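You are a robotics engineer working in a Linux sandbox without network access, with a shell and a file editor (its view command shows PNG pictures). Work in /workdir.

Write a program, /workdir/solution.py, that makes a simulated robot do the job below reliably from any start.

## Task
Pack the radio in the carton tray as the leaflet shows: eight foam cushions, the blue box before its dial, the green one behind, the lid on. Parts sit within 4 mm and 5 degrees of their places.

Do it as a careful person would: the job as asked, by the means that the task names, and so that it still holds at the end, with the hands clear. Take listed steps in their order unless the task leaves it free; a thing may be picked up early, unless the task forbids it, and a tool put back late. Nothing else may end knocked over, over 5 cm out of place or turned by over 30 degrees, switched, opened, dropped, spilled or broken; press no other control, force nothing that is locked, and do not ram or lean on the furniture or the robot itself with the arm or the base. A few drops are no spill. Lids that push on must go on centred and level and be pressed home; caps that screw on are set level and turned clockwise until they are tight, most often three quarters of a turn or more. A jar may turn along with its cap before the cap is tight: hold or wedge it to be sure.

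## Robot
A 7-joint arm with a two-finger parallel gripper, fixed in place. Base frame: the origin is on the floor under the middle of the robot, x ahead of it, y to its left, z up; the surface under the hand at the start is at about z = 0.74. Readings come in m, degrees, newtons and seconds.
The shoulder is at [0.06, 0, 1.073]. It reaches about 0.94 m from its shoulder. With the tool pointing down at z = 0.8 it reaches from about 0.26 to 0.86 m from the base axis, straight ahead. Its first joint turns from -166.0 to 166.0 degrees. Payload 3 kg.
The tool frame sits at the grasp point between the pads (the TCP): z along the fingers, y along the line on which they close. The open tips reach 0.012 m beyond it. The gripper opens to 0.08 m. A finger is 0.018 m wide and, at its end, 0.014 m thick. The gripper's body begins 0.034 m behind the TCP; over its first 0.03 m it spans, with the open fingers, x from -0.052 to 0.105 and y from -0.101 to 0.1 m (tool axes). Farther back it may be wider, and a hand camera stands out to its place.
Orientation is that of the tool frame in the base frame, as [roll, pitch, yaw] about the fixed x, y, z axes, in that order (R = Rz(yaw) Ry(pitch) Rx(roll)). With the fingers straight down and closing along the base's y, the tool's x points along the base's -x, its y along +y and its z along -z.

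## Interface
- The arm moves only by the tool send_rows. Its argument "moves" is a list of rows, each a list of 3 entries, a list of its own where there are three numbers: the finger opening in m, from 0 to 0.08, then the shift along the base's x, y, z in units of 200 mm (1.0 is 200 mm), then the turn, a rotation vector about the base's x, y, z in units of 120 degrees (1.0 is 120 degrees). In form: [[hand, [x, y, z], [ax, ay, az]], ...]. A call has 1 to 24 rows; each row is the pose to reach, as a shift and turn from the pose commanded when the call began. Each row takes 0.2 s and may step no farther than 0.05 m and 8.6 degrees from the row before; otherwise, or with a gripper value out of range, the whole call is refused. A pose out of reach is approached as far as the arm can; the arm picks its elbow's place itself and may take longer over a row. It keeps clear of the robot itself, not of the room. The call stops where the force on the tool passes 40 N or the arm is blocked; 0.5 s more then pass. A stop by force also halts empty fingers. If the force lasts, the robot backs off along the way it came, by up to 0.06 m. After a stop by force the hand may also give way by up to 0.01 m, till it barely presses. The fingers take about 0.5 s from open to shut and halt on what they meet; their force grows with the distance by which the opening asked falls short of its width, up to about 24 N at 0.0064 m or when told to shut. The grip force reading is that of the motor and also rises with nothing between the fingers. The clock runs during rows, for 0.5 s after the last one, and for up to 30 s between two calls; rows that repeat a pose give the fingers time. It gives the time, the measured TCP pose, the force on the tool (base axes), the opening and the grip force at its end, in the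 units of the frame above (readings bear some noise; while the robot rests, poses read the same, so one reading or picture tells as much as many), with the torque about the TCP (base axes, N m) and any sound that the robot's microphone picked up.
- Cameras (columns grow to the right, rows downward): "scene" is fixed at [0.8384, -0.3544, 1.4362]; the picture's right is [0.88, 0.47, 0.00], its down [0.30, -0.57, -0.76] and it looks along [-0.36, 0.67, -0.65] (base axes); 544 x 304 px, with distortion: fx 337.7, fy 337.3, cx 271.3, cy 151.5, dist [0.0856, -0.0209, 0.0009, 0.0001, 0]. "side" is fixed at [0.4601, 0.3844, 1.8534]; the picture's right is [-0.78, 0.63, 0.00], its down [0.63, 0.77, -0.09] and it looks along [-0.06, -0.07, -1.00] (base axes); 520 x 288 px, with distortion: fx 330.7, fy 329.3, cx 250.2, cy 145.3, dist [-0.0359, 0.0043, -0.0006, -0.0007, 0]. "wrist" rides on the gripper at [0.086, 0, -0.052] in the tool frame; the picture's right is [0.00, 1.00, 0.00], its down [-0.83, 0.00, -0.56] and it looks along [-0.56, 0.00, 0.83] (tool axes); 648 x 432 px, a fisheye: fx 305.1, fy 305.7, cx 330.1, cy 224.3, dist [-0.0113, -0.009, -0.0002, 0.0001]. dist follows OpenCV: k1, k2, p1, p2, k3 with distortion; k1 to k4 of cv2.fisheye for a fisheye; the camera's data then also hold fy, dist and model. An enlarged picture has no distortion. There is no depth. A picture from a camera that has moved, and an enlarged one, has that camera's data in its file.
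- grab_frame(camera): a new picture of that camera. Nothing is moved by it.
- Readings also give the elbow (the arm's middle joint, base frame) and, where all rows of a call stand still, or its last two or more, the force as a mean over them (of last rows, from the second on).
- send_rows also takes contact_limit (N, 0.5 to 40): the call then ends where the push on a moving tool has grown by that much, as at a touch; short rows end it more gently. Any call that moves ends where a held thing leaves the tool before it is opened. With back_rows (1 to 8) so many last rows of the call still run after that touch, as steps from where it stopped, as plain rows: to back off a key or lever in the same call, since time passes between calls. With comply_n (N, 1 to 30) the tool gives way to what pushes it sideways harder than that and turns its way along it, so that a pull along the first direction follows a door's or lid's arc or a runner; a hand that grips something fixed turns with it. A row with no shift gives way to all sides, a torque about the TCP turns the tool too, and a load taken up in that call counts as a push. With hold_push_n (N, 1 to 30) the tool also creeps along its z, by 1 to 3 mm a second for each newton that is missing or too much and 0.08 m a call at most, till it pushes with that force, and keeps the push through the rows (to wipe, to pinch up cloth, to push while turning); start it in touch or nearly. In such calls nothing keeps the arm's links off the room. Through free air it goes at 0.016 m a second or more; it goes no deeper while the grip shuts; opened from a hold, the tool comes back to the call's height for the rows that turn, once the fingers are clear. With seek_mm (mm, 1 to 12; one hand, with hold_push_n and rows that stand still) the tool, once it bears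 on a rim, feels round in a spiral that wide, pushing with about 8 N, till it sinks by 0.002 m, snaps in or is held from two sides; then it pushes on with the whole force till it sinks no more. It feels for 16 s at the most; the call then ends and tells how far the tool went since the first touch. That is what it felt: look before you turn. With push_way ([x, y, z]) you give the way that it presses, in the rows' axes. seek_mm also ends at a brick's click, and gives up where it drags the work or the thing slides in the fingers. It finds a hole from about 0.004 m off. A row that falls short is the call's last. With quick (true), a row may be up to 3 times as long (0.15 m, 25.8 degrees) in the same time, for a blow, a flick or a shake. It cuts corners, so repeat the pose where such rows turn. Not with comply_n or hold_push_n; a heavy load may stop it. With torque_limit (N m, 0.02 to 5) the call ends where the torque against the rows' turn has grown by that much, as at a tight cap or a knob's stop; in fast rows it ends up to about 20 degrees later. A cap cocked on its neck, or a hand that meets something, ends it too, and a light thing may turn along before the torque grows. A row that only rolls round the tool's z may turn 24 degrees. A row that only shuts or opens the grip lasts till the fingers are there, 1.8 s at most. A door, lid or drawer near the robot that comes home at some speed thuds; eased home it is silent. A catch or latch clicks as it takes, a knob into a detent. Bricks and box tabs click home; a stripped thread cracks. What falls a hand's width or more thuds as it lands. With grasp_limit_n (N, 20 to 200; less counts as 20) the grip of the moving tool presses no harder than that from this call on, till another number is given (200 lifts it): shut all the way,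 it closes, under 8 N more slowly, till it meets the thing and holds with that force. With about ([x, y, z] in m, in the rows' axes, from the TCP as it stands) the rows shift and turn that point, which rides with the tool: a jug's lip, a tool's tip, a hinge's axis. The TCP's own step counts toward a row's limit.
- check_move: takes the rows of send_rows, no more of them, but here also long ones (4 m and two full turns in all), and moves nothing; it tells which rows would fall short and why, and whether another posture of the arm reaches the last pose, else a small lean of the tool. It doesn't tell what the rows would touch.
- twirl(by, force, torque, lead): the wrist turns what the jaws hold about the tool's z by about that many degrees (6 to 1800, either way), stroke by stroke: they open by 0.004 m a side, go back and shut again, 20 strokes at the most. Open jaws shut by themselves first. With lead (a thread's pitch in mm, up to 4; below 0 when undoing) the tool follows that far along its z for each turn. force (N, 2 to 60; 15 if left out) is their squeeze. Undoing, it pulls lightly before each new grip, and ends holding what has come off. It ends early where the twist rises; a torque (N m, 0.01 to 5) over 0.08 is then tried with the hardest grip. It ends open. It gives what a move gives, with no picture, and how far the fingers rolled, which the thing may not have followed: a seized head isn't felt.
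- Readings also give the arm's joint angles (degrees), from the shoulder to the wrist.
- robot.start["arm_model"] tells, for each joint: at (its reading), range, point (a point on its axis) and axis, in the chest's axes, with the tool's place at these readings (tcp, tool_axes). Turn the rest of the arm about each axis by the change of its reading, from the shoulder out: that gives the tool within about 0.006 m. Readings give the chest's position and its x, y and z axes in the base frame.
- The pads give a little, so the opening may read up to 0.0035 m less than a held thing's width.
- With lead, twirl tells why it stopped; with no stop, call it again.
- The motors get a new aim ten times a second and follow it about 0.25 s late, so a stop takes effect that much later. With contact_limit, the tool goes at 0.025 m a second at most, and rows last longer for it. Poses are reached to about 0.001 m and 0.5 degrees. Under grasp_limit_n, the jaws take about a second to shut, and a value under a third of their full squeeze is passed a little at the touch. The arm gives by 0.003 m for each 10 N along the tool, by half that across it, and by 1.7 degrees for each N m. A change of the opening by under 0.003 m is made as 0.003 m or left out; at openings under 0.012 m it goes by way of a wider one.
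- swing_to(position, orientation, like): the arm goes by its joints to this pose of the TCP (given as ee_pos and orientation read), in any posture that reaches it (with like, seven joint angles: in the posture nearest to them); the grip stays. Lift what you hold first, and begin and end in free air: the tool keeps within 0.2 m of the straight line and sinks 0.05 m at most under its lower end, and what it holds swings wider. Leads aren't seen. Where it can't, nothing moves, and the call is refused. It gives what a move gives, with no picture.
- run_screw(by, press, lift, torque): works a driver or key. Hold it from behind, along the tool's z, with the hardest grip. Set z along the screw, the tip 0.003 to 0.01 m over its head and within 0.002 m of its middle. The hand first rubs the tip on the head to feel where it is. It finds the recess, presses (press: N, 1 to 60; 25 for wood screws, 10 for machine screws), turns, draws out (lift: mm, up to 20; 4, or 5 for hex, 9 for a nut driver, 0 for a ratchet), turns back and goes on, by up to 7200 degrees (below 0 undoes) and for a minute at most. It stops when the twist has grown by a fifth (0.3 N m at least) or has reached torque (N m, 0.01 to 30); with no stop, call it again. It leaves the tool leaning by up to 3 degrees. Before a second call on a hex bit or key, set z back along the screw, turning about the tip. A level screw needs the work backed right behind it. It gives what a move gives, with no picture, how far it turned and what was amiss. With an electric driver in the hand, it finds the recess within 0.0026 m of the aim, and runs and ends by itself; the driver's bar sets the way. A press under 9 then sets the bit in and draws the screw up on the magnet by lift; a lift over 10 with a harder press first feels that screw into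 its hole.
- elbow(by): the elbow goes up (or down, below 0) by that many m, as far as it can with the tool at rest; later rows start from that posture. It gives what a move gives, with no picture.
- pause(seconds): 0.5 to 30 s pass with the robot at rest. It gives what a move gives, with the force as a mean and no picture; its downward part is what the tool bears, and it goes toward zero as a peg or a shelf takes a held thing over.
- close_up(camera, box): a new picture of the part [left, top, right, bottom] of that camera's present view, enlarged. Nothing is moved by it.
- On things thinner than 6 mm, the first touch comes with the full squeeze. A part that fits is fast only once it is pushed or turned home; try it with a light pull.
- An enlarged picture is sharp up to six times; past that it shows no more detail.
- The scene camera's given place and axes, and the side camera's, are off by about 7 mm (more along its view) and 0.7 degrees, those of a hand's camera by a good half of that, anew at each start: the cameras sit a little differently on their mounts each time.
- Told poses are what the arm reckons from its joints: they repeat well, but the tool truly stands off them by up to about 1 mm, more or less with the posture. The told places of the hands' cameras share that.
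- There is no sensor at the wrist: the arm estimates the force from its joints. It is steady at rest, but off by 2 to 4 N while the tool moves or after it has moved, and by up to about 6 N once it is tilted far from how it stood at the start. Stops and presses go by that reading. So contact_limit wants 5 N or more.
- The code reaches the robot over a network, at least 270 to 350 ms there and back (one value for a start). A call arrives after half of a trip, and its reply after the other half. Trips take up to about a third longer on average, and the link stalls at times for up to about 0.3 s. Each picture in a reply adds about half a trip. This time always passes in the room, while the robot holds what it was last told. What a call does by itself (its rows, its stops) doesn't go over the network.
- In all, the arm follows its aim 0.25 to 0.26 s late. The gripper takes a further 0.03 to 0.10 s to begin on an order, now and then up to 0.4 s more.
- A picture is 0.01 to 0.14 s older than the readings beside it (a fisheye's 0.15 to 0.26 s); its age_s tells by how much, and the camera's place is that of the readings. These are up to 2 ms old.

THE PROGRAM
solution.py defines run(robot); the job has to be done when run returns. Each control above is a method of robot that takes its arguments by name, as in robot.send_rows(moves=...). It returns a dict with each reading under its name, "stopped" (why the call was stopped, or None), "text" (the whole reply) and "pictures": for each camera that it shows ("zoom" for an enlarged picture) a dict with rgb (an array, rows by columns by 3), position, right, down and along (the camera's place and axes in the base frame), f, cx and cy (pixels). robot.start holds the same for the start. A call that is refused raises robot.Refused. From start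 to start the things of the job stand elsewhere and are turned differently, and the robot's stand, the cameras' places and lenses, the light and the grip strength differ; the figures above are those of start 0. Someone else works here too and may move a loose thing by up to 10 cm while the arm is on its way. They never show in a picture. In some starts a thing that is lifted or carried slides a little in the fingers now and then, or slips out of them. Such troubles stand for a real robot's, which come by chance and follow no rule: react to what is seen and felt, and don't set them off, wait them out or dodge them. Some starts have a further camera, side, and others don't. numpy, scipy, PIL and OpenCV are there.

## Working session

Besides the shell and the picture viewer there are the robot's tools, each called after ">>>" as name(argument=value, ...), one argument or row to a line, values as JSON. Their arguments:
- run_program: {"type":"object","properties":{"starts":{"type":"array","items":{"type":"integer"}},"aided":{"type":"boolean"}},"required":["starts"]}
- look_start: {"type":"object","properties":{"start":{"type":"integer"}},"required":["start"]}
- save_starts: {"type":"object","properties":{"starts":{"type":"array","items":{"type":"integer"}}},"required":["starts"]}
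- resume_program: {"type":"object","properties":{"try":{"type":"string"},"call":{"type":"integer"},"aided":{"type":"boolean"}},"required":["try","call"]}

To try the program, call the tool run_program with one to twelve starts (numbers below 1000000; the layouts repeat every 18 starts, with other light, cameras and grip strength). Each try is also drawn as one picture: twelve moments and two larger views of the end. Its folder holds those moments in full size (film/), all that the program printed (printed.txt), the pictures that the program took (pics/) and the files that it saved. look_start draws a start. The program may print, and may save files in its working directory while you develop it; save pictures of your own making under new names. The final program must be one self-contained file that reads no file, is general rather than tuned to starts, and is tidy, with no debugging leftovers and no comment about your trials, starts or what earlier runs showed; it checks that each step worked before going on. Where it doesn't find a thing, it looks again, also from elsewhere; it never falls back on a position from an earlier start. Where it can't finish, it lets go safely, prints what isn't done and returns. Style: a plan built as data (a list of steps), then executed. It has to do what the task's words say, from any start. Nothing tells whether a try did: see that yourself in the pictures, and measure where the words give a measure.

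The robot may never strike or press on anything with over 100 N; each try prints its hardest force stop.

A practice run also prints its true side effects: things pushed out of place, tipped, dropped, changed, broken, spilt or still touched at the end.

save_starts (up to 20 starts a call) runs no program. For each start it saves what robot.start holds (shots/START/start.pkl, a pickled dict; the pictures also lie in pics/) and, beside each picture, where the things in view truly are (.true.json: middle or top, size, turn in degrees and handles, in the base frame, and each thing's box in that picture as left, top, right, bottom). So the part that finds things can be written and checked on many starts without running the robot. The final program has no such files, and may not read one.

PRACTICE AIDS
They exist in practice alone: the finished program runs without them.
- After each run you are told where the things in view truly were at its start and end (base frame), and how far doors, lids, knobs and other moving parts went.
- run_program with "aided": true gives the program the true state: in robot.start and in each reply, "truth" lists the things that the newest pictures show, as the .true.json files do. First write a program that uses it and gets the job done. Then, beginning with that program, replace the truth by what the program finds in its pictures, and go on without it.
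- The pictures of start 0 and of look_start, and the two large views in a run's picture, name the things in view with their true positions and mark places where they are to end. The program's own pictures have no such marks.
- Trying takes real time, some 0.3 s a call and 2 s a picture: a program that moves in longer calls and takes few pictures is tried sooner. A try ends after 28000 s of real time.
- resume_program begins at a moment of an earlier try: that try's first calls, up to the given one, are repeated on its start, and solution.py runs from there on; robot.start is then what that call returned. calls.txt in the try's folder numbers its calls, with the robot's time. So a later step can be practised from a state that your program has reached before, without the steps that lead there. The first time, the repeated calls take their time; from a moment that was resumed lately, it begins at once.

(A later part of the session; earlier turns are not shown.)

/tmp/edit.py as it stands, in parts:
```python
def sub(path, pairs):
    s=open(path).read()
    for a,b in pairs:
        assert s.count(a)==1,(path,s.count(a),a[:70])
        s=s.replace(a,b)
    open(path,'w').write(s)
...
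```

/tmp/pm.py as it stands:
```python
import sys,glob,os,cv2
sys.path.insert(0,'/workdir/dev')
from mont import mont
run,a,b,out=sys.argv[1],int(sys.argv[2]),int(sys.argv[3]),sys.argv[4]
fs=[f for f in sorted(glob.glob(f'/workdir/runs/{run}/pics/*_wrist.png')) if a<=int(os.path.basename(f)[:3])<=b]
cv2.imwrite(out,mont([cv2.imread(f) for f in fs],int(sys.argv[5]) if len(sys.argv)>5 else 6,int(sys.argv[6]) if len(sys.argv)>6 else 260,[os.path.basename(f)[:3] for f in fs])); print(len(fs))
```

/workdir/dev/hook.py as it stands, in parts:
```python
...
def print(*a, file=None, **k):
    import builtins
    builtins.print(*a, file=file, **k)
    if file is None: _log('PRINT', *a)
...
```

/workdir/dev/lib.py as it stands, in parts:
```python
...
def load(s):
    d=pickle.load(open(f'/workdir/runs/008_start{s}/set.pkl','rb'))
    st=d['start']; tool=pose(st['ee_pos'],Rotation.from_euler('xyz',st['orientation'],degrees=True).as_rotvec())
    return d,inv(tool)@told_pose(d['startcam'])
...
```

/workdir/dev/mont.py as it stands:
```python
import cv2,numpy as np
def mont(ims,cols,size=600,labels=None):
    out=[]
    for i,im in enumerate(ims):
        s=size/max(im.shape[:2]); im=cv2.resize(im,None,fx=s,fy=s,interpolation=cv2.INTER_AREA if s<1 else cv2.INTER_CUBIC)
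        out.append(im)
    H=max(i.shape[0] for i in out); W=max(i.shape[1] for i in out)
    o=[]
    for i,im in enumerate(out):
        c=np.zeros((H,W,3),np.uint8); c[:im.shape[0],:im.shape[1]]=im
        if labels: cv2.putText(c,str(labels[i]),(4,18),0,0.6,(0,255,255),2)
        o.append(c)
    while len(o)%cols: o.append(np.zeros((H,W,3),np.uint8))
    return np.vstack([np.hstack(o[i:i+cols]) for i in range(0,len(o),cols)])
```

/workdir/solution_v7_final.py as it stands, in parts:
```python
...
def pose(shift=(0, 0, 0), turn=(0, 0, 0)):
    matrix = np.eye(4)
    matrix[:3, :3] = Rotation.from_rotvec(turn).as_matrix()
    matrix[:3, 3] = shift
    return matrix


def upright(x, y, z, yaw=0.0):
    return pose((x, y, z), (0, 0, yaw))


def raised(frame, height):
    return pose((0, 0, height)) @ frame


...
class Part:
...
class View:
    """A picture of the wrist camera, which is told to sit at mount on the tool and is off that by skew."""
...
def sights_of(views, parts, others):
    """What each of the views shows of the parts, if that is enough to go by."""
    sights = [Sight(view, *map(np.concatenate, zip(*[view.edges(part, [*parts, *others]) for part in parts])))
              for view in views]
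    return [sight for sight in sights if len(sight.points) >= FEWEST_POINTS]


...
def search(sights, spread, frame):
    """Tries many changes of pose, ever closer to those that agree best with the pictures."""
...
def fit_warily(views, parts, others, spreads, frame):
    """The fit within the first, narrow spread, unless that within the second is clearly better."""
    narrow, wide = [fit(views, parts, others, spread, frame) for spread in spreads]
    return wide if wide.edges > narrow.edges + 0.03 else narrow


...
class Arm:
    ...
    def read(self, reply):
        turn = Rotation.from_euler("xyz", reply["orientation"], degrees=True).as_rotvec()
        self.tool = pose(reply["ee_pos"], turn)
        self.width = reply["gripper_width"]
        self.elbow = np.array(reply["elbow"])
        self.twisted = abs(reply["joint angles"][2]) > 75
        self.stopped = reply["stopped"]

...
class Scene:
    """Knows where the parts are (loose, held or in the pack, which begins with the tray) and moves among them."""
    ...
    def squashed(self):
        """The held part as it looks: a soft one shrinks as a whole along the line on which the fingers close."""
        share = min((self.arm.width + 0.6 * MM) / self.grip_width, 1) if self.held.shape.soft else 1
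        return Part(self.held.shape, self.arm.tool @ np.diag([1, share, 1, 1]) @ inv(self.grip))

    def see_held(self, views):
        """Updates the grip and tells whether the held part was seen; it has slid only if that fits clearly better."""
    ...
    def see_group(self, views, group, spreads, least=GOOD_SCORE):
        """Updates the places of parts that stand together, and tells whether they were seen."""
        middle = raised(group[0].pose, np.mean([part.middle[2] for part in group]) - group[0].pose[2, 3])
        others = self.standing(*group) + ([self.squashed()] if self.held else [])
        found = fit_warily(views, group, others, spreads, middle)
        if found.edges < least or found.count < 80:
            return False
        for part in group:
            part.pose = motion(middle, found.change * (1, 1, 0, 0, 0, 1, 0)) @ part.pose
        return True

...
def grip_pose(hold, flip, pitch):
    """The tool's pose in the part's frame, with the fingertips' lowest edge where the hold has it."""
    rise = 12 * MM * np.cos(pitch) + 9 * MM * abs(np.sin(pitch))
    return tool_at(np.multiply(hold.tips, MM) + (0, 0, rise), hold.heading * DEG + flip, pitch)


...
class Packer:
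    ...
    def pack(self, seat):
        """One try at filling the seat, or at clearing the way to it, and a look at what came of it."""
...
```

```bash
cd /workdir; cat > /tmp/chk.py <<'E'
import pickle,json,glob,sys,os,types
exec(''.join(open(f).read() for f in sorted(glob.glob('/workdir/src/*.py'))))
SH=dict(zip('tray radio lid low high blue green blueflat blueedge greenflat greenedge rack'.split(),SHAPES+[RACK]))
st=pickle.load(open('/workdir/runs/067_start1208/state7.pkl','rb'))
def view(n,w):
    p=json.load(open(f'/workdir/runs/066_start1208/pics/{n:03d}_wrist.json')); p['rgb']=cv2.imread(f'/workdir/runs/066_start1208/pics/{n:03d}_wrist.png')[...,::-1]
    return View(p,w,st['mount'],st['skew'])
print([n for n,p in st['pack']])
ns=[int(os.path.basename(f)[:3]) for f in sorted(glob.glob('/workdir/runs/066_start1208/pics/*_wrist.png'))]
print([n for n in ns if 250<n<345])
for n in map(int,sys.argv[1:]):
    sc=Scene.__new__(Scene); sc.pack=[Part(SH[k],p.copy()) for k,p in st['pack']]; sc.loose=[]; sc.held=None
    sc.see_group([view(156,.08),view(158,.08)],sc.pack,(CLOSELY,ROUGHLY))
    v=view(n,0.016); sc.arm=types.SimpleNamespace(tool=v.tool,width=0.016); sc.grip_width=0.016; sc.held=Part(RADIO,np.eye(4))
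    sc.grip=grip_pose(HOLDS[RADIO][0],0,0); sc.grip=pose(turn=(0,0,0))@sc.grip
    ok=sc.see_held([v]); 
    f=fit_warily([v],sc.pack,[sc.squashed()],(UNMOVED,LEVEL),raised(sc.pack[0].pose,0.03))
    print(n,'held',ok,(inv(sc.grip)[:3,3]/MM).round(1),'pack',round(f.edges,2),f.count,(f.change[:3]/MM).round(1),(f.change[3:6]/DEG).round(1))
E
python /tmp/chk.py 174 178 208 212 240 244; python /tmp/pm.py 066_start1208 256 345 v/a.png 7 230
```

```text
['tray', 'low', 'low', 'low', 'low']
[255, 257, 259, 262, 264, 272, 276, 281, 287, 290, 292, 295, 297, 305, 309, 314, 320, 322, 324, 326, 329, 337, 341]
174 held True [  0.2   1.5 105. ] pack 0.73 73 [-0.4 -0.   0.2] [ 0.  -0.1 -0.2]
178 held True [  0.2   1.4 105. ] pack 0.77 70 [-0.6  0.   0.1] [ 0.  -0.  -0.2]
208 held True [ -0.2   1.  104.6] pack 0.82 63 [-0.5  0.2  0. ] [ 0.  -0.  -0.1]
212 held True [ -0.2   1.  104.6] pack 0.83 65 [-0.5 -0.1  0. ] [ 0.  -0.  -0.2]
240 held True [1.000e-01 1.300e+00 1.048e+02] pack 0.77 73 [-0.4 -0.   0.1] [ 0.  -0.  -0.1]
244 held True [1.000e-01 1.300e+00 1.048e+02] pack 0.79 68 [-0.6  0.1  0. ] [ 0.  -0.  -0.2]
22
```

View /workdir/v/a.png

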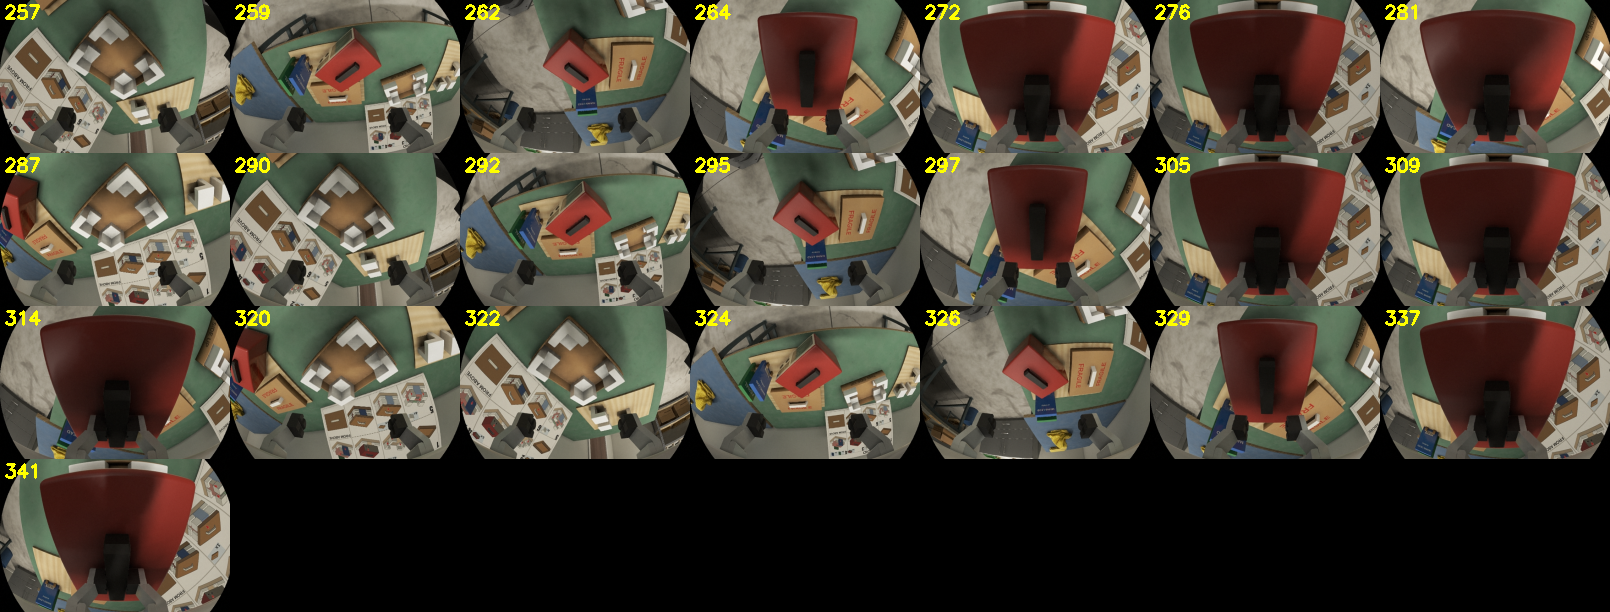

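```bash
cd /workdir; python - <<'E'
import glob,re,json,numpy as np
rows=[]
for d in sorted(glob.glob('runs/04[0-8]_*')+glob.glob('runs/06[47]_*')):
    try: s=open(d+'/log.txt').read()
    except: continue
    m=re.search(r"CHOOSE radio.*pitch (-?\d+)(?:.*\n){1,9}?.*see_group \w+ ([\d.]+)/(\d+)",s)
    if not m: continue
    j=json.load(open(d+'/pics/000_wrist.json'))
    rows.append((round(float(np.degrees(j['cy']/j['fy'])),1),int(m.group(1)),int(m.group(3)),round(float(np.degrees(np.arcsin(-j['along'][2]))),1)))
print(sorted(rows))
v=[]
for f in glob.glob('runs/*/pics/000_wrist.json')+glob.glob('shots/*/pics/000_wrist.json'):
    j=json.load(open(f)); v.append(round(float(np.degrees(j['cy']/j['fy'])),1))
print(len(set(v)),min(v),max(v))
E
```

```text
Traceback (most recent call last):
  File "<stdin>", line 8, in <module>
FileNotFoundError: [Errno 2] No such file or directory: 'runs/046_start87/pics/000_wrist.json'
```

```bash
cd /workdir; python - <<'E'
import glob,re,json,numpy as np
rows=[]
for d in sorted(glob.glob('runs/04[0-8]_*')+glob.glob('runs/06[47]_*')):
    try: s=open(d+'/log.txt').read(); j=json.load(open(sorted(glob.glob(d+'/pics/*_wrist.json'))[0]))
    except Exception: continue
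    m=re.search(r"CHOOSE radio.*pitch (-?\d+)(?:.*\n){1,9}?.*see_group \w+ ([\d.]+)/(\d+)",s)
    if m: rows.append((round(float(np.degrees(j['cy']/j['fy'])),1),int(m.group(1)),int(m.group(3))))
print(sorted(rows))
v=[]
for f in glob.glob('runs/*/pics/000_wrist.json')+glob.glob('shots/*/pics/000_wrist.json'):
    j=json.load(open(f)); v.append(round(float(np.degrees(j['cy']/j['fy'])),1))
print(len(set(v)),min(v),max(v))
E
cat > /tmp/cnt.py <<'E'
import pickle,json,glob,sys,os,types
exec(''.join(open(f).read() for f in sorted(glob.glob('/workdir/src/*.py'))))
st=pickle.load(open('/workdir/runs/067_start1208/state7.pkl','rb'))
p=json.load(open('/workdir/runs/066_start1208/pics/174_wrist.json')); p['rgb']=np.zeros((432,648,3),np.uint8)
tray=Part(TRAY,upright(0,0,0.74)); pack=[tray]+[Part(LOW_CAP,tray.pose@upright(71*x*MM,46*y*MM,3.7*MM,yaw*DEG)) for x,y,yaw in CORNERS]
v=View(p,0.016,st['mount'],st['skew'])
for pitch in (-20,-10,0,10,20):
  for h in (46,70,100):
    out=[]
    for fov in (36,37,38,39,40,42):
        radio=Part(RADIO,upright(0,0,0.74+(21.7+h)*MM)); v.tool=radio.pose@grip_pose(HOLDS[RADIO][0],0,pitch*DEG); v.camera=v.tool@st['mount']; v.centre[1]=fov*DEG*v.focus[1]
        out.append(sum(len(s.points) for s in sights_of([v],pack,[radio])))
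    print(pitch,h,out)
E
python /tmp/cnt.py
```

```text
[(42.0, 0, 81), (42.0, 0, 84), (42.0, 0, 108), (42.0, 0, 110), (42.0, 0, 113), (42.0, 0, 116), (42.0, 0, 116), (42.0, 0, 125), (42.0, 0, 129), (42.0, 0, 131), (42.0, 0, 144), (42.0, 0, 144), (42.0, 0, 144), (42.0, 0, 154), (42.0, 0, 156), (42.0, 0, 156), (42.0, 0, 158), (42.0, 0, 159), (42.0, 0, 159), (42.0, 0, 159), (42.0, 0, 160), (42.0, 0, 160), (42.0, 0, 160), (42.0, 0, 161), (42.0, 0, 161), (42.0, 0, 161), (42.0, 0, 162), (42.0, 0, 162), (42.0, 0, 163), (42.0, 0, 163), (42.0, 0, 163), (42.0, 0, 163), (42.0, 0, 163), (42.0, 0, 164), (42.0, 0, 164), (42.0, 0, 165), (42.0, 0, 165), (42.0, 0, 166), (42.0, 0, 166), (42.0, 0, 166), (42.0, 0, 167), (42.0, 0, 167), (42.0, 0, 167)]
1 42.0 42.0
-20 46 [0, 0, 0, 0, 0, 0]
-20 70 [0, 0, 0, 0, 0, 0]
-20 100 [0, 0, 0, 0, 0, 0]
-10 46 [0, 0, 0, 21, 42, 68]
-10 70 [0, 0, 0, 0, 28, 70]
-10 100 [0, 0, 0, 0, 16, 76]
0 46 [63, 68, 82, 142, 163, 163]
0 70 [68, 73, 105, 162, 167, 167]
0 100 [69, 76, 135, 162, 162, 162]
10 46 [92, 92, 92, 92, 92, 92]
10 70 [101, 101, 101, 101, 101, 101]
10 100 [100, 100, 100, 100, 100, 100]
20 46 [37, 37, 37, 37, 37, 37]
20 70 [0, 0, 0, 0, 0, 0]
20 100 [0, 0, 0, 0, 0, 0]
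```

```bash
cd /workdir; python - <<'E'
import sys; sys.path.insert(0,'/tmp')
from edit import *
sub('src/50_scene.py',[('''"""Updates the places of parts that stand together, and tells whether they were seen."""''',
'''"""Updates the places of parts that stand together. Tells whether they were seen, or the held part hid them."""'''),
('''        if found.edges < least or found.count < 80:
            return False
''','''        if found.count < 40:
            return self.held is not None
        if found.edges < least:
            return False
''')])
E
awk 'length>120' src/*.py; ./build.sh final; diff solution.py solution_v7_final.py; python -c "print([(s,s%18) for s in range(1300,1318)])"
```

```text
1513 solution.py
970c970
<         """Updates the places of parts that stand together. Tells whether they were seen, or the held part hid them."""
---
>         """Updates the places of parts that stand together, and tells whether they were seen."""
974,976c974
<         if found.count < 40:
<             return self.held is not None
<         if found.edges < least:
---
>         if found.edges < least or found.count < 80:
[(1300, 4), (1301, 5), (1302, 6), (1303, 7), (1304, 8), (1305, 9), (1306, 10), (1307, 11), (1308, 12), (1309, 13), (1310, 14), (1311, 15), (1312, 16), (1313, 17), (1314, 0), (1315, 1), (1316, 2), (1317, 3)]
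```

>>> run_program(
  starts=[1306,1307,1308,1309,1310,1311,1312,1313,1314,1315,1316,1317],
)

```text
start 1306: the program ran to its end; ended at 820 s after 347 calls; force stops 0; side effects: none; picture: runs/073_start1306/film.png
truly, at the start (base frame, m): shallow carton tray middle [0.6, 0.341, 0.757], turned 85.0 degrees; foam cushion cap middle [0.239, 0.523, 0.777], turned -49.0 degrees; foam cushion cap middle [0.3, 0.454, 0.777], turned 41.0 degrees; foam cushion cap middle [0.36, 0.385, 0.777], turned 131.0 degrees; foam cushion cap middle [0.435, 0.45, 0.777], turned -139.0 degrees; foam cushion cap middle [0.375, 0.52, 0.777], turned 173.0 degrees; foam cushion cap middle [0.315, 0.589, 0.777], turned -93.0 degrees; foam cushion cap middle [0.45, 0.585, 0.777], turned -1.0 degrees; foam cushion cap middle [0.511, 0.516, 0.777], turned 85.0 degrees; red table radio middle [0.677, 0.095, 0.802], turned -124.0 degrees; blue lead box middle [0.792, 0.007, 0.811], turned 45.0 degrees; green aerial box middle [0.823, -0.024, 0.811], turned 45.0 degrees; carton lid with a handle middle [0.863, 0.191, 0.773], turned -45.0 degrees; board for foam cushions middle [0.39, 0.533, 0.744], turned -49.0 degrees
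truly, at the end (base frame, m): shallow carton tray middle [0.6, 0.339, 0.757], turned 86.0 degrees; foam cushion cap middle [0.549, 0.271, 0.772], turned -4.0 degrees; foam cushion cap middle [0.559, 0.413, 0.772], turned -94.0 degrees; foam cushion cap middle [0.65, 0.406, 0.772], turned 176.0 degrees; foam cushion cap middle [0.64, 0.264, 0.772], turned 86.0 degrees; foam cushion cap middle [0.55, 0.271, 0.842], turned 38.0 degrees; foam cushion cap middle [0.65, 0.405, 0.842], turned -137.0 degrees; foam cushion cap middle [0.64, 0.265, 0.842], turned 116.0 degrees; foam cushion cap middle [0.559, 0.411, 0.842], turned -38.0 degrees; red table radio middle [0.6, 0.338, 0.815], turned -94.0 degrees; blue lead box middle [0.536, 0.344, 0.804], turned 86.0 degrees; green aerial box middle [0.663, 0.333, 0.804], turned 86.0 degrees; carton lid with a handle middle [0.598, 0.337, 0.872], turned 86.0 degrees; board for the radio middle [0.817, 0.131, 0.755], turned -45.0 degrees; leaflet for the packed radio middle [0.762, 0.593, 0.873], turned -46.0 degrees

start 1307: the program ran to its end; ended at 1280 s after 516 calls; force stops 0; side effects: none; picture: runs/073_start1307/film.png
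truly, at the start (base frame, m): shallow carton tray middle [0.46, 0.465, 0.757], turned 106.0 degrees; foam cushion cap middle [0.087, 0.666, 0.777], turned -35.0 degrees; foam cushion cap middle [0.162, 0.613, 0.777], turned 55.0 degrees; foam cushion cap middle [0.237, 0.56, 0.777], turned 145.0 degrees; foam cushion cap middle [0.295, 0.642, 0.777], turned -125.0 degrees; foam cushion cap middle [0.22, 0.695, 0.777], turned -173.0 degrees; foam cushion cap middle [0.145, 0.747, 0.777], turned -79.0 degrees; foam cushion cap middle [0.277, 0.776, 0.777], turned 13.0 degrees; foam cushion cap middle [0.353, 0.723, 0.777], turned 99.0 degrees; red table radio middle [0.595, 0.21, 0.802], turned -54.0 degrees; blue lead box middle [0.665, 0.115, 0.811], turned 36.0 degrees; green aerial box middle [0.692, 0.079, 0.811], turned 36.0 degrees; carton lid with a handle middle [0.763, 0.286, 0.773], turned -54.0 degrees; board for the radio middle [0.708, 0.234, 0.755], turned -54.0 degrees
truly, at the end (base frame, m): shallow carton tray middle [0.46, 0.462, 0.757], turned 106.0 degrees; foam cushion cap middle [0.435, 0.381, 0.772], turned 16.0 degrees; foam cushion cap middle [0.396, 0.518, 0.772], turned -74.0 degrees; foam cushion cap middle [0.524, 0.407, 0.772], turned 106.0 degrees; foam cushion cap middle [0.484, 0.543, 0.772], turned -164.0 degrees; foam cushion cap middle [0.437, 0.383, 0.842], turned 66.0 degrees; foam cushion cap middle [0.483, 0.543, 0.842], turned -119.0 degrees; foam cushion cap middle [0.523, 0.409, 0.842], turned 152.0 degrees; foam cushion cap middle [0.397, 0.518, 0.842], turned -35.0 degrees; red table radio middle [0.46, 0.463, 0.815], turned -73.0 degrees; blue lead box middle [0.399, 0.444, 0.804], turned 106.0 degrees; green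 aerial box middle [0.52, 0.48, 0.804], turned 106.0 degrees; carton lid with a handle middle [0.459, 0.462, 0.872], turned -74.0 degrees; board for foam cushions middle [0.231, 0.711, 0.744], turned -35.0 degrees; leaflet for the packed radio middle [0.724, 0.653, 0.873], turned -46.0 degrees

start 1308: the program ran to its end; ended at 871 s after 376 calls; force stops 0; side effects: none; picture: runs/073_start1308/film.png
truly, at the start (base frame, m): shallow carton tray middle [0.493, 0.34, 0.757], turned -48.0 degrees; foam cushion cap middle [0.128, 0.546, 0.777], turned -59.0 degrees; foam cushion cap middle [0.176, 0.468, 0.777], turned 31.0 degrees; foam cushion cap middle [0.224, 0.389, 0.777], turned 121.0 degrees; foam cushion cap middle [0.31, 0.441, 0.777], turned -149.0 degrees; foam cushion cap middle [0.262, 0.52, 0.777], turned 163.0 degrees; foam cushion cap middle [0.214, 0.598, 0.777], turned -103.0 degrees; foam cushion cap middle [0.347, 0.572, 0.777], turned -11.0 degrees; foam cushion cap middle [0.395, 0.493, 0.777], turned 76.0 degrees; red table radio middle [0.601, 0.068, 0.802], turned -55.0 degrees; blue lead box middle [0.668, -0.029, 0.811], turned 35.0 degrees; green aerial box middle [0.693, -0.066, 0.811], turned 35.0 degrees; carton lid with a handle middle [0.771, 0.139, 0.773], turned -55.0 degrees; board for the radio middle [0.715, 0.088, 0.755], turned -55.0 degrees
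truly, at the end (base frame, m): shallow carton tray middle [0.494, 0.34, 0.757], turned -46.0 degrees; foam cushion cap middle [0.509, 0.257, 0.772], turned 44.0 degrees; foam cushion cap middle [0.411, 0.36, 0.772], turned -46.0 degrees; foam cushion cap middle [0.478, 0.423, 0.772], turned -136.0 degrees; foam cushion cap middle [0.576, 0.32, 0.772], turned 134.0 degrees; foam cushion cap middle [0.413, 0.359, 0.842], turned -6.0 degrees; foam cushion cap middle [0.511, 0.258, 0.842], turned 97.0 degrees; foam cushion cap middle [0.478, 0.422, 0.842], turned -96.0 degrees; foam cushion cap middle [0.576, 0.321, 0.842], turned -177.0 degrees; red table radio middle [0.495, 0.34, 0.815], turned 134.0 degrees; blue lead box middle [0.541, 0.383, 0.804], turned 133.0 degrees; green aerial box middle [0.447, 0.295, 0.804], turned 133.0 degrees; carton lid with a handle middle [0.493, 0.341, 0.872], turned 134.0 degrees; board for foam cushions middle [0.279, 0.53, 0.744], turned -59.0 degrees; leaflet for the packed radio middle [0.703, 0.534, 0.873], turned -45.0 degrees

start 1309: the program ran to its end; ended at 828 s after 350 calls; force stops 0; side effects: none; picture: runs/073_start1309/film.png
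truly, at the start (base frame, m): shallow carton tray middle [0.537, 0.369, 0.757], turned 61.0 degrees; foam cushion cap middle [0.102, 0.6, 0.777], turned -43.0 degrees; foam cushion cap middle [0.17, 0.538, 0.777], turned 47.0 degrees; foam cushion cap middle [0.237, 0.475, 0.777], turned 137.0 degrees; foam cushion cap middle [0.305, 0.548, 0.777], turned -133.0 degrees; foam cushion cap middle [0.238, 0.611, 0.777], turned 179.0 degrees; foam cushion cap middle [0.17, 0.674, 0.777], turned -87.0 degrees; foam cushion cap middle [0.306, 0.684, 0.777], turned 5.0 degrees; foam cushion cap middle [0.373, 0.622, 0.777], turned 91.0 degrees; red table radio middle [0.593, 0.109, 0.802], turned 125.0 degrees; blue lead box middle [0.695, 0.009, 0.811], turned 44.0 degrees; green aerial box middle [0.725, -0.023, 0.811], turned 44.0 degrees; carton lid with a handle middle [0.769, 0.191, 0.773], turned -46.0 degrees; board for the radio middle [0.722, 0.132, 0.755], turned -46.0 degrees; leaflet for the packed radio middle [0.714, 0.571, 0.873], turned -47.0 degrees
truly, at the end (base frame, m): shallow carton tray middle [0.534, 0.366, 0.757], turned 61.0 degrees; foam cushion cap middle [0.46, 0.326, 0.772], turned -29.0 degrees; foam cushion cap middle [0.528, 0.451, 0.772], turned -119.0 degrees; foam cushion cap middle [0.609, 0.406, 0.772], turned 151.0 degrees; foam cushion cap middle [0.54, 0.282, 0.772], turned 61.0 degrees; foam cushion cap middle [0.461, 0.326, 0.842], turned 19.0 degrees; foam cushion cap middle [0.608, 0.406, 0.842], turned -168.0 degrees; foam cushion cap middle [0.54, 0.282, 0.842], turned 99.0 degrees; foam cushion cap middle [0.529, 0.45, 0.842], turned -67.0 degrees; red table radio middle [0.534, 0.366, 0.815], turned -119.0 degrees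; blue lead box middle [0.478, 0.397, 0.804], turned 61.0 degrees; green aerial box middle [0.591, 0.335, 0.804], turned 61.0 degrees; carton lid with a handle middle [0.532, 0.365, 0.872], turned 61.0 degrees; board for the radio middle [0.722, 0.132, 0.755], turned -46.0 degrees; leaflet for the packed radio middle [0.714, 0.571, 0.873], turned -47.0 degrees

start 1310: the program ran to its end; ended at 925 s after 388 calls; force stops 0; side effects: none; picture: runs/073_start1310/film.png
truly, at the start (base frame, m): shallow carton tray middle [0.512, 0.435, 0.757], turned 136.0 degrees; foam cushion cap middle [0.089, 0.585, 0.777], turned -38.0 degrees; foam cushion cap middle [0.161, 0.528, 0.777], turned 52.0 degrees; foam cushion cap middle [0.234, 0.472, 0.777], turned 142.0 degrees; foam cushion cap middle [0.296, 0.55, 0.777], turned -128.0 degrees; foam cushion cap middle [0.223, 0.607, 0.777], turned -176.0 degrees; foam cushion cap middle [0.15, 0.664, 0.777], turned -82.0 degrees; foam cushion cap middle [0.284, 0.686, 0.777], turned 10.0 degrees; foam cushion cap middle [0.357, 0.629, 0.777], turned 96.0 degrees; red table radio middle [0.571, 0.156, 0.802], turned -50.0 degrees; blue lead box middle [0.647, 0.065, 0.811], turned 40.0 degrees; green aerial box middle [0.676, 0.032, 0.811], turned 40.0 degrees; carton lid with a handle middle [0.734, 0.243, 0.773], turned -50.0 degrees; board for the radio middle [0.683, 0.187, 0.755], turned -50.0 degrees
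truly, at the end (base frame, m): shallow carton tray middle [0.511, 0.435, 0.757], turned 137.0 degrees; foam cushion cap middle [0.531, 0.353, 0.772], turned 47.0 degrees; foam cushion cap middle [0.428, 0.45, 0.772], turned -43.0 degrees; foam cushion cap middle [0.491, 0.517, 0.772], turned -133.0 degrees; foam cushion cap middle [0.594, 0.42, 0.772], turned 137.0 degrees; foam cushion cap middle [0.43, 0.45, 0.842], turned -9.0 degrees; foam cushion cap middle [0.533, 0.354, 0.842], turned 111.0 degrees; foam cushion cap middle [0.492, 0.516, 0.842], turned -118.0 degrees; foam cushion cap middle [0.595, 0.42, 0.842], turned -169.0 degrees; red table radio middle [0.512, 0.435, 0.815], turned 137.0 degrees; blue lead box middle [0.554, 0.481, 0.804], turned 137.0 degrees; green aerial box middle [0.466, 0.387, 0.804], turned 137.0 degrees; carton lid with a handle middle [0.512, 0.435, 0.872], turned 137.0 degrees; board for foam cushions middle [0.235, 0.623, 0.744], turned -38.0 degrees; leaflet for the packed radio middle [0.691, 0.611, 0.873], turned -48.0 degrees; board for the radio middle [0.683, 0.187, 0.755], turned -50.0 degrees

start 1311: the program ran to its end; ended at 890 s after 387 calls; force stops 1, the hardest at 40 N; side effects: none; picture: runs/073_start1311/film.png
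truly, at the start (base frame, m): shallow carton tray middle [0.718, 0.01, 0.757], turned -72.0 degrees; foam cushion cap middle [0.599, 0.414, 0.777], turned -89.0 degrees; foam cushion cap middle [0.601, 0.322, 0.777], turned 1.0 degrees; foam cushion cap middle [0.602, 0.23, 0.777], turned 91.0 degrees; foam cushion cap middle [0.702, 0.232, 0.777], turned -179.0 degrees; foam cushion cap middle [0.701, 0.324, 0.777], turned 133.0 degrees; foam cushion cap middle [0.699, 0.416, 0.777], turned -133.0 degrees; foam cushion cap middle [0.801, 0.325, 0.777], turned -41.0 degrees; foam cushion cap middle [0.802, 0.233, 0.777], turned 45.0 degrees; red table radio middle [0.613, -0.24, 0.802], turned 66.0 degrees; blue lead box middle [0.607, -0.414, 0.811], turned -2.0 degrees; green aerial box middle [0.606, -0.458, 0.811], turned -2.0 degrees; carton lid with a handle middle [0.789, -0.34, 0.773], turned -92.0 degrees
truly, at the end (base frame, m): shallow carton tray middle [0.718, 0.012, 0.757], turned -71.0 degrees; foam cushion cap middle [0.698, -0.07, 0.772], turned 19.0 degrees; foam cushion cap middle [0.651, 0.063, 0.772], turned -71.0 degrees; foam cushion cap middle [0.738, 0.094, 0.772], turned -161.0 degrees; foam cushion cap middle [0.785, -0.04, 0.772], turned 109.0 degrees; foam cushion cap middle [0.699, -0.07, 0.842], turned 102.0 degrees; foam cushion cap middle [0.739, 0.093, 0.842], turned -138.0 degrees; foam cushion cap middle [0.786, -0.04, 0.842], turned 159.0 degrees; foam cushion cap middle [0.653, 0.063, 0.842], turned -97.0 degrees; red table radio middle [0.719, 0.011, 0.815], turned -71.0 degrees; blue lead box middle [0.657, -0.008, 0.804], turned -71.0 degrees; green aerial box middle [0.779, 0.032, 0.804], turned -71.0 degrees; carton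 lid with a handle middle [0.719, 0.012, 0.872], turned -70.0 degrees; board for the radio middle [0.714, -0.347, 0.755], turned -92.0 degrees; leaflet for the packed radio middle [1.015, -0.116, 0.873], turned -89.0 degrees

start 1312: the program ran to its end; ended at 907 s after 387 calls; force stops 1, the hardest at 40 N; side effects: none; picture: runs/073_start1312/film.png
truly, at the start (base frame, m): shallow carton tray middle [0.633, 0.4, 0.757], turned -44.0 degrees; foam cushion cap middle [0.286, 0.572, 0.777], turned -51.0 degrees; foam cushion cap middle [0.344, 0.5, 0.777], turned 39.0 degrees; foam cushion cap middle [0.402, 0.429, 0.777], turned 129.0 degrees; foam cushion cap middle [0.479, 0.492, 0.777], turned -141.0 degrees; foam cushion cap middle [0.421, 0.564, 0.777], turned 171.0 degrees; foam cushion cap middle [0.363, 0.635, 0.777], turned -95.0 degrees; foam cushion cap middle [0.499, 0.627, 0.777], turned -3.0 degrees; foam cushion cap middle [0.557, 0.555, 0.777], turned 83.0 degrees; red table radio middle [0.706, 0.138, 0.802], turned -27.0 degrees; blue lead box middle [0.827, 0.042, 0.811], turned 45.0 degrees; green aerial box middle [0.858, 0.011, 0.811], turned 45.0 degrees; carton lid with a handle middle [0.898, 0.226, 0.773], turned -45.0 degrees; board for foam cushions middle [0.437, 0.576, 0.744], turned -51.0 degrees
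truly, at the end (base frame, m): shallow carton tray middle [0.633, 0.398, 0.757], turned -43.0 degrees; foam cushion cap middle [0.654, 0.316, 0.772], turned 47.0 degrees; foam cushion cap middle [0.55, 0.413, 0.772], turned -43.0 degrees; foam cushion cap middle [0.613, 0.48, 0.772], turned -133.0 degrees; foam cushion cap middle [0.716, 0.383, 0.772], turned 137.0 degrees; foam cushion cap middle [0.553, 0.413, 0.842], turned -3.0 degrees; foam cushion cap middle [0.655, 0.317, 0.842], turned 106.0 degrees; foam cushion cap middle [0.614, 0.479, 0.842], turned -109.0 degrees; foam cushion cap middle [0.717, 0.383, 0.842], turned -175.0 degrees; red table radio middle [0.634, 0.398, 0.815], turned 137.0 degrees; blue lead box middle [0.677, 0.444, 0.804], turned 136.0 degrees; green aerial box middle [0.589, 0.351, 0.804], turned 136.0 degrees; carton lid with a handle middle [0.634, 0.398, 0.872], turned 137.0 degrees; board for the radio middle [0.852, 0.166, 0.755], turned -45.0 degrees; leaflet for the packed radio middle [0.845, 0.607, 0.873], turned -44.0 degrees; board for foam cushions middle [0.437, 0.576, 0.744], turned -51.0 degrees

start 1313: the program ran to its end; ended at 713 s after 263 calls; force stops 0; side effects: none; picture: runs/073_start1313/film.png
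truly, at the start (base frame, m): shallow carton tray middle [0.521, 0.489, 0.757], turned -9.0 degrees; foam cushion cap middle [0.106, 0.692, 0.777], turned -53.0 degrees; foam cushion cap middle [0.161, 0.618, 0.777], turned 37.0 degrees; foam cushion cap middle [0.216, 0.545, 0.777], turned 127.0 degrees; foam cushion cap middle [0.296, 0.605, 0.777], turned -143.0 degrees; foam cushion cap middle [0.241, 0.678, 0.777], turned 169.0 degrees; foam cushion cap middle [0.186, 0.752, 0.777], turned -97.0 degrees; foam cushion cap middle [0.321, 0.738, 0.777], turned -5.0 degrees; foam cushion cap middle [0.376, 0.665, 0.777], turned 81.0 degrees; red table radio middle [0.588, 0.209, 0.802], turned -53.0 degrees; blue lead box middle [0.659, 0.114, 0.811], turned 37.0 degrees; green aerial box middle [0.685, 0.079, 0.811], turned 37.0 degrees; carton lid with a handle middle [0.755, 0.285, 0.773], turned -53.0 degrees; board for the radio middle [0.701, 0.233, 0.755], turned -53.0 degrees
truly, at the end (base frame, m): shallow carton tray middle [0.519, 0.493, 0.757], turned -8.0 degrees; foam cushion cap middle [0.106, 0.692, 0.777], turned -53.0 degrees; foam cushion cap middle [0.161, 0.618, 0.777], turned 37.0 degrees; foam cushion cap middle [0.455, 0.549, 0.772], turned -98.0 degrees; foam cushion cap middle [0.595, 0.528, 0.772], turned 172.0 degrees; foam cushion cap middle [0.241, 0.678, 0.777], turned 134.0 degrees; foam cushion cap middle [0.186, 0.752, 0.777], turned -160.0 degrees; foam cushion cap middle [0.321, 0.739, 0.777], turned 40.0 degrees; foam cushion cap middle [0.376, 0.665, 0.777], turned 87.0 degrees; red table radio middle [0.588, 0.209, 0.802], turned -53.0 degrees; blue lead box middle [0.659, 0.114, 0.811], turned 37.0 degrees; green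 aerial box middle [0.685, 0.079, 0.811], turned 37.0 degrees; carton lid with a handle middle [0.755, 0.285, 0.773], turned -53.0 degrees; leaflet for the packed radio middle [0.716, 0.665, 0.873], turned -44.0 degrees; board for the radio middle [0.701, 0.233, 0.755], turned -53.0 degrees
Stopped because the step 'low cushion 3' keeps failing. Not done: low cushion 3, low cushion 4, radio, find the dial, blue box, green box, high cushion 1, high cushion 2, high cushion 3, high cushion 4, lid

start 1314: the program ran to its end; ended at 816 s after 355 calls; force stops 0; side effects: none; picture: runs/073_start1314/film.png
truly, at the start (base frame, m): shallow carton tray middle [0.51, 0.381, 0.757], turned 83.0 degrees; foam cushion cap middle [0.125, 0.545, 0.777], turned -43.0 degrees; foam cushion cap middle [0.192, 0.483, 0.777], turned 47.0 degrees; foam cushion cap middle [0.26, 0.421, 0.777], turned 137.0 degrees; foam cushion cap middle [0.328, 0.494, 0.777], turned -133.0 degrees; foam cushion cap middle [0.26, 0.556, 0.777], turned 179.0 degrees; foam cushion cap middle [0.193, 0.619, 0.777], turned -87.0 degrees; foam cushion cap middle [0.328, 0.63, 0.777], turned 5.0 degrees; foam cushion cap middle [0.396, 0.567, 0.777], turned 91.0 degrees; red table radio middle [0.565, 0.143, 0.802], turned 37.0 degrees; blue lead box middle [0.682, 0.042, 0.811], turned 44.0 degrees; green aerial box middle [0.712, 0.01, 0.811], turned 44.0 degrees; carton lid with a handle middle [0.757, 0.224, 0.773], turned -46.0 degrees
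truly, at the end (base frame, m): shallow carton tray middle [0.508, 0.38, 0.757], turned 84.0 degrees; foam cushion cap middle [0.455, 0.314, 0.772], turned -6.0 degrees; foam cushion cap middle [0.47, 0.455, 0.772], turned -96.0 degrees; foam cushion cap middle [0.562, 0.445, 0.772], turned 174.0 degrees; foam cushion cap middle [0.547, 0.304, 0.772], turned 84.0 degrees; foam cushion cap middle [0.472, 0.455, 0.842], turned -68.0 degrees; foam cushion cap middle [0.457, 0.315, 0.842], turned 49.0 degrees; foam cushion cap middle [0.563, 0.446, 0.842], turned -146.0 degrees; foam cushion cap middle [0.547, 0.306, 0.842], turned 144.0 degrees; red table radio middle [0.509, 0.38, 0.815], turned 84.0 degrees; blue lead box middle [0.572, 0.373, 0.804], turned 84.0 degrees; green aerial box middle [0.444, 0.387, 0.804], turned 84.0 degrees; carton lid with a handle middle [0.51, 0.38, 0.872], turned 84.0 degrees; board for the radio middle [0.71, 0.165, 0.755], turned -46.0 degrees; leaflet for the packed radio middle [0.694, 0.586, 0.873], turned -46.0 degrees

start 1315: the program ran to its end; ended at 819 s after 350 calls; force stops 0; side effects: none; picture: runs/073_start1315/film.png
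truly, at the start (base frame, m): shallow carton tray middle [0.516, 0.423, 0.757], turned -25.0 degrees; foam cushion cap middle [0.172, 0.629, 0.777], turned -44.0 degrees; foam cushion cap middle [0.238, 0.565, 0.777], turned 46.0 degrees; foam cushion cap middle [0.305, 0.501, 0.777], turned 136.0 degrees; foam cushion cap middle [0.374, 0.573, 0.777], turned -134.0 degrees; foam cushion cap middle [0.308, 0.637, 0.777], turned 178.0 degrees; foam cushion cap middle [0.241, 0.701, 0.777], turned -88.0 degrees; foam cushion cap middle [0.377, 0.709, 0.777], turned 4.0 degrees; foam cushion cap middle [0.443, 0.645, 0.777], turned 90.0 degrees; red table radio middle [0.623, 0.172, 0.802], turned -7.0 degrees; blue lead box middle [0.715, 0.074, 0.811], turned 40.0 degrees; green aerial box middle [0.743, 0.041, 0.811], turned 40.0 degrees; carton lid with a handle middle [0.802, 0.251, 0.773], turned -50.0 degrees; board for foam cushions middle [0.322, 0.651, 0.744], turned -44.0 degrees
truly, at the end (base frame, m): shallow carton tray middle [0.514, 0.423, 0.757], turned -24.0 degrees; foam cushion cap middle [0.56, 0.352, 0.772], turned 66.0 degrees; foam cushion cap middle [0.43, 0.411, 0.772], turned -24.0 degrees; foam cushion cap middle [0.468, 0.494, 0.772], turned -114.0 degrees; foam cushion cap middle [0.598, 0.436, 0.772], turned 156.0 degrees; foam cushion cap middle [0.561, 0.353, 0.842], turned 109.0 degrees; foam cushion cap middle [0.47, 0.493, 0.842], turned -71.0 degrees; foam cushion cap middle [0.598, 0.435, 0.842], turned -163.0 degrees; foam cushion cap middle [0.432, 0.411, 0.842], turned 25.0 degrees; red table radio middle [0.515, 0.423, 0.815], turned -24.0 degrees; blue lead box middle [0.487, 0.364, 0.804], turned -25.0 degrees; green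 aerial box middle [0.542, 0.481, 0.804], turned -25.0 degrees; carton lid with a handle middle [0.514, 0.423, 0.872], turned -24.0 degrees; board for the radio middle [0.751, 0.195, 0.755], turned -50.0 degrees; leaflet for the packed radio middle [0.739, 0.64, 0.873], turned -45.0 degrees

start 1316: the program ran to its end; ended at 814 s after 346 calls; force stops 0; side effects: none; picture: runs/073_start1316/film.png
truly, at the start (base frame, m): shallow carton tray middle [0.655, 0.389, 0.757], turned -29.0 degrees; foam cushion cap middle [0.236, 0.566, 0.777], turned -48.0 degrees; foam cushion cap middle [0.298, 0.498, 0.777], turned 42.0 degrees; foam cushion cap middle [0.36, 0.43, 0.777], turned 132.0 degrees; foam cushion cap middle [0.434, 0.497, 0.777], turned -138.0 degrees; foam cushion cap middle [0.372, 0.565, 0.777], turned 174.0 degrees; foam cushion cap middle [0.31, 0.633, 0.777], turned -92.0 degrees; foam cushion cap middle [0.445, 0.633, 0.777], turned 0.0 degrees; foam cushion cap middle [0.507, 0.565, 0.777], turned 87.0 degrees; red table radio middle [0.693, 0.085, 0.802], turned -11.0 degrees; blue lead box middle [0.794, -0.016, 0.811], turned 43.0 degrees; green aerial box middle [0.824, -0.049, 0.811], turned 43.0 degrees; carton lid with a handle middle [0.873, 0.164, 0.773], turned -47.0 degrees; board for foam cushions middle [0.386, 0.579, 0.744], turned -48.0 degrees
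truly, at the end (base frame, m): shallow carton tray middle [0.654, 0.387, 0.757], turned -28.0 degrees; foam cushion cap middle [0.696, 0.314, 0.772], turned 62.0 degrees; foam cushion cap middle [0.57, 0.379, 0.772], turned -28.0 degrees; foam cushion cap middle [0.612, 0.46, 0.772], turned -117.0 degrees; foam cushion cap middle [0.738, 0.395, 0.772], turned 153.0 degrees; foam cushion cap middle [0.737, 0.395, 0.842], turned -160.0 degrees; foam cushion cap middle [0.613, 0.46, 0.842], turned -69.0 degrees; foam cushion cap middle [0.695, 0.314, 0.842], turned 102.0 degrees; foam cushion cap middle [0.571, 0.379, 0.842], turned 17.0 degrees; red table radio middle [0.654, 0.387, 0.815], turned -28.0 degrees; blue lead box middle [0.624, 0.33, 0.804], turned -28.0 degrees; green aerial box middle [0.684, 0.443, 0.804], turned -27.0 degrees; carton lid with a handle middle [0.653, 0.387, 0.872], turned -27.0 degrees; board for the radio middle [0.824, 0.106, 0.755], turned -47.0 degrees; leaflet for the packed radio middle [0.814, 0.564, 0.873], turned -44.0 degrees

start 1317: the program ran to its end; ended at 954 s after 401 calls; force stops 0; side effects: none; picture: runs/073_start1317/film.png
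truly, at the start (base frame, m): shallow carton tray middle [0.475, 0.514, 0.757], turned -111.0 degrees; foam cushion cap middle [0.078, 0.685, 0.777], turned -50.0 degrees; foam cushion cap middle [0.138, 0.615, 0.777], turned 40.0 degrees; foam cushion cap middle [0.198, 0.545, 0.777], turned 130.0 degrees; foam cushion cap middle [0.274, 0.61, 0.777], turned -140.0 degrees; foam cushion cap middle [0.214, 0.68, 0.777], turned 172.0 degrees; foam cushion cap middle [0.154, 0.75, 0.777], turned -94.0 degrees; foam cushion cap middle [0.29, 0.745, 0.777], turned -2.0 degrees; foam cushion cap middle [0.35, 0.675, 0.777], turned 85.0 degrees; red table radio middle [0.582, 0.209, 0.802], turned 106.0 degrees; blue lead box middle [0.686, 0.113, 0.811], turned 45.0 degrees; green aerial box middle [0.717, 0.082, 0.811], turned 45.0 degrees; carton lid with a handle middle [0.757, 0.297, 0.773], turned -45.0 degrees; board for the radio middle [0.711, 0.237, 0.755], turned -45.0 degrees
truly, at the end (base frame, m): shallow carton tray middle [0.476, 0.513, 0.757], turned -110.0 degrees; foam cushion cap middle [0.408, 0.462, 0.772], turned -20.0 degrees; foam cushion cap middle [0.457, 0.595, 0.772], turned -110.0 degrees; foam cushion cap middle [0.543, 0.564, 0.772], turned 160.0 degrees; foam cushion cap middle [0.494, 0.43, 0.772], turned 70.0 degrees; foam cushion cap middle [0.542, 0.563, 0.842], turned -157.0 degrees; foam cushion cap middle [0.41, 0.461, 0.842], turned 29.0 degrees; foam cushion cap middle [0.457, 0.594, 0.842], turned -64.0 degrees; foam cushion cap middle [0.494, 0.43, 0.842], turned 113.0 degrees; red table radio middle [0.476, 0.512, 0.815], turned 70.0 degrees; blue lead box middle [0.535, 0.491, 0.804], turned 70.0 degrees; green aerial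 box middle [0.414, 0.535, 0.804], turned 70.0 degrees; carton lid with a handle middle [0.475, 0.512, 0.872], turned 70.0 degrees; board for the radio middle [0.711, 0.237, 0.755], turned -45.0 degrees; leaflet for the packed radio middle [0.671, 0.692, 0.873], turned -46.0 degrees
```

```bash
cd /workdir; cp solution.py solution_v8_final.py; cp -r src src_v8; python /tmp/pm.py 073_start1313 62 190 v/a.png 7 230; sed -n '95,135p' runs/073_start1313/calls.txt | awk '{printf "%s %s %s; ", $1,$2,substr($4,1,4)}'
```

```text
44
95 254.2 grab; 96 255.7 send; 97 258.5 send; 98 259.8 send; 99 261.4 send; 100 266.4 send; 101 267.9 send; 102 268.3 grab; 103 269.9 send; 104 272.6 send; 105 274.2 send; 106 275.4 send; 107 277.1 send; 108 282.2 send; 109 283.8 send; 110 284.2 grab; 111 289.1 send; 112 289.4 grab; 113 294.8 send; 114 295.2 grab; 115 300.1 send; 116 300.4 grab; 117 305.9 send; 118 307.9 send; 119 308.3 grab; 120 311.9 send; 121 312.3 grab; 122 316.0 send; 123 316.3 grab; 124 326.1 send; 125 326.4 grab; 126 331.4 send; 127 331.7 grab; 128 337.1 send; 129 337.4 grab; 130 342.3 send; 131 342.8 grab; 132 348.1 send; 133 350.2 send; 134 350.5 grab; 135 354.2 send; 
```

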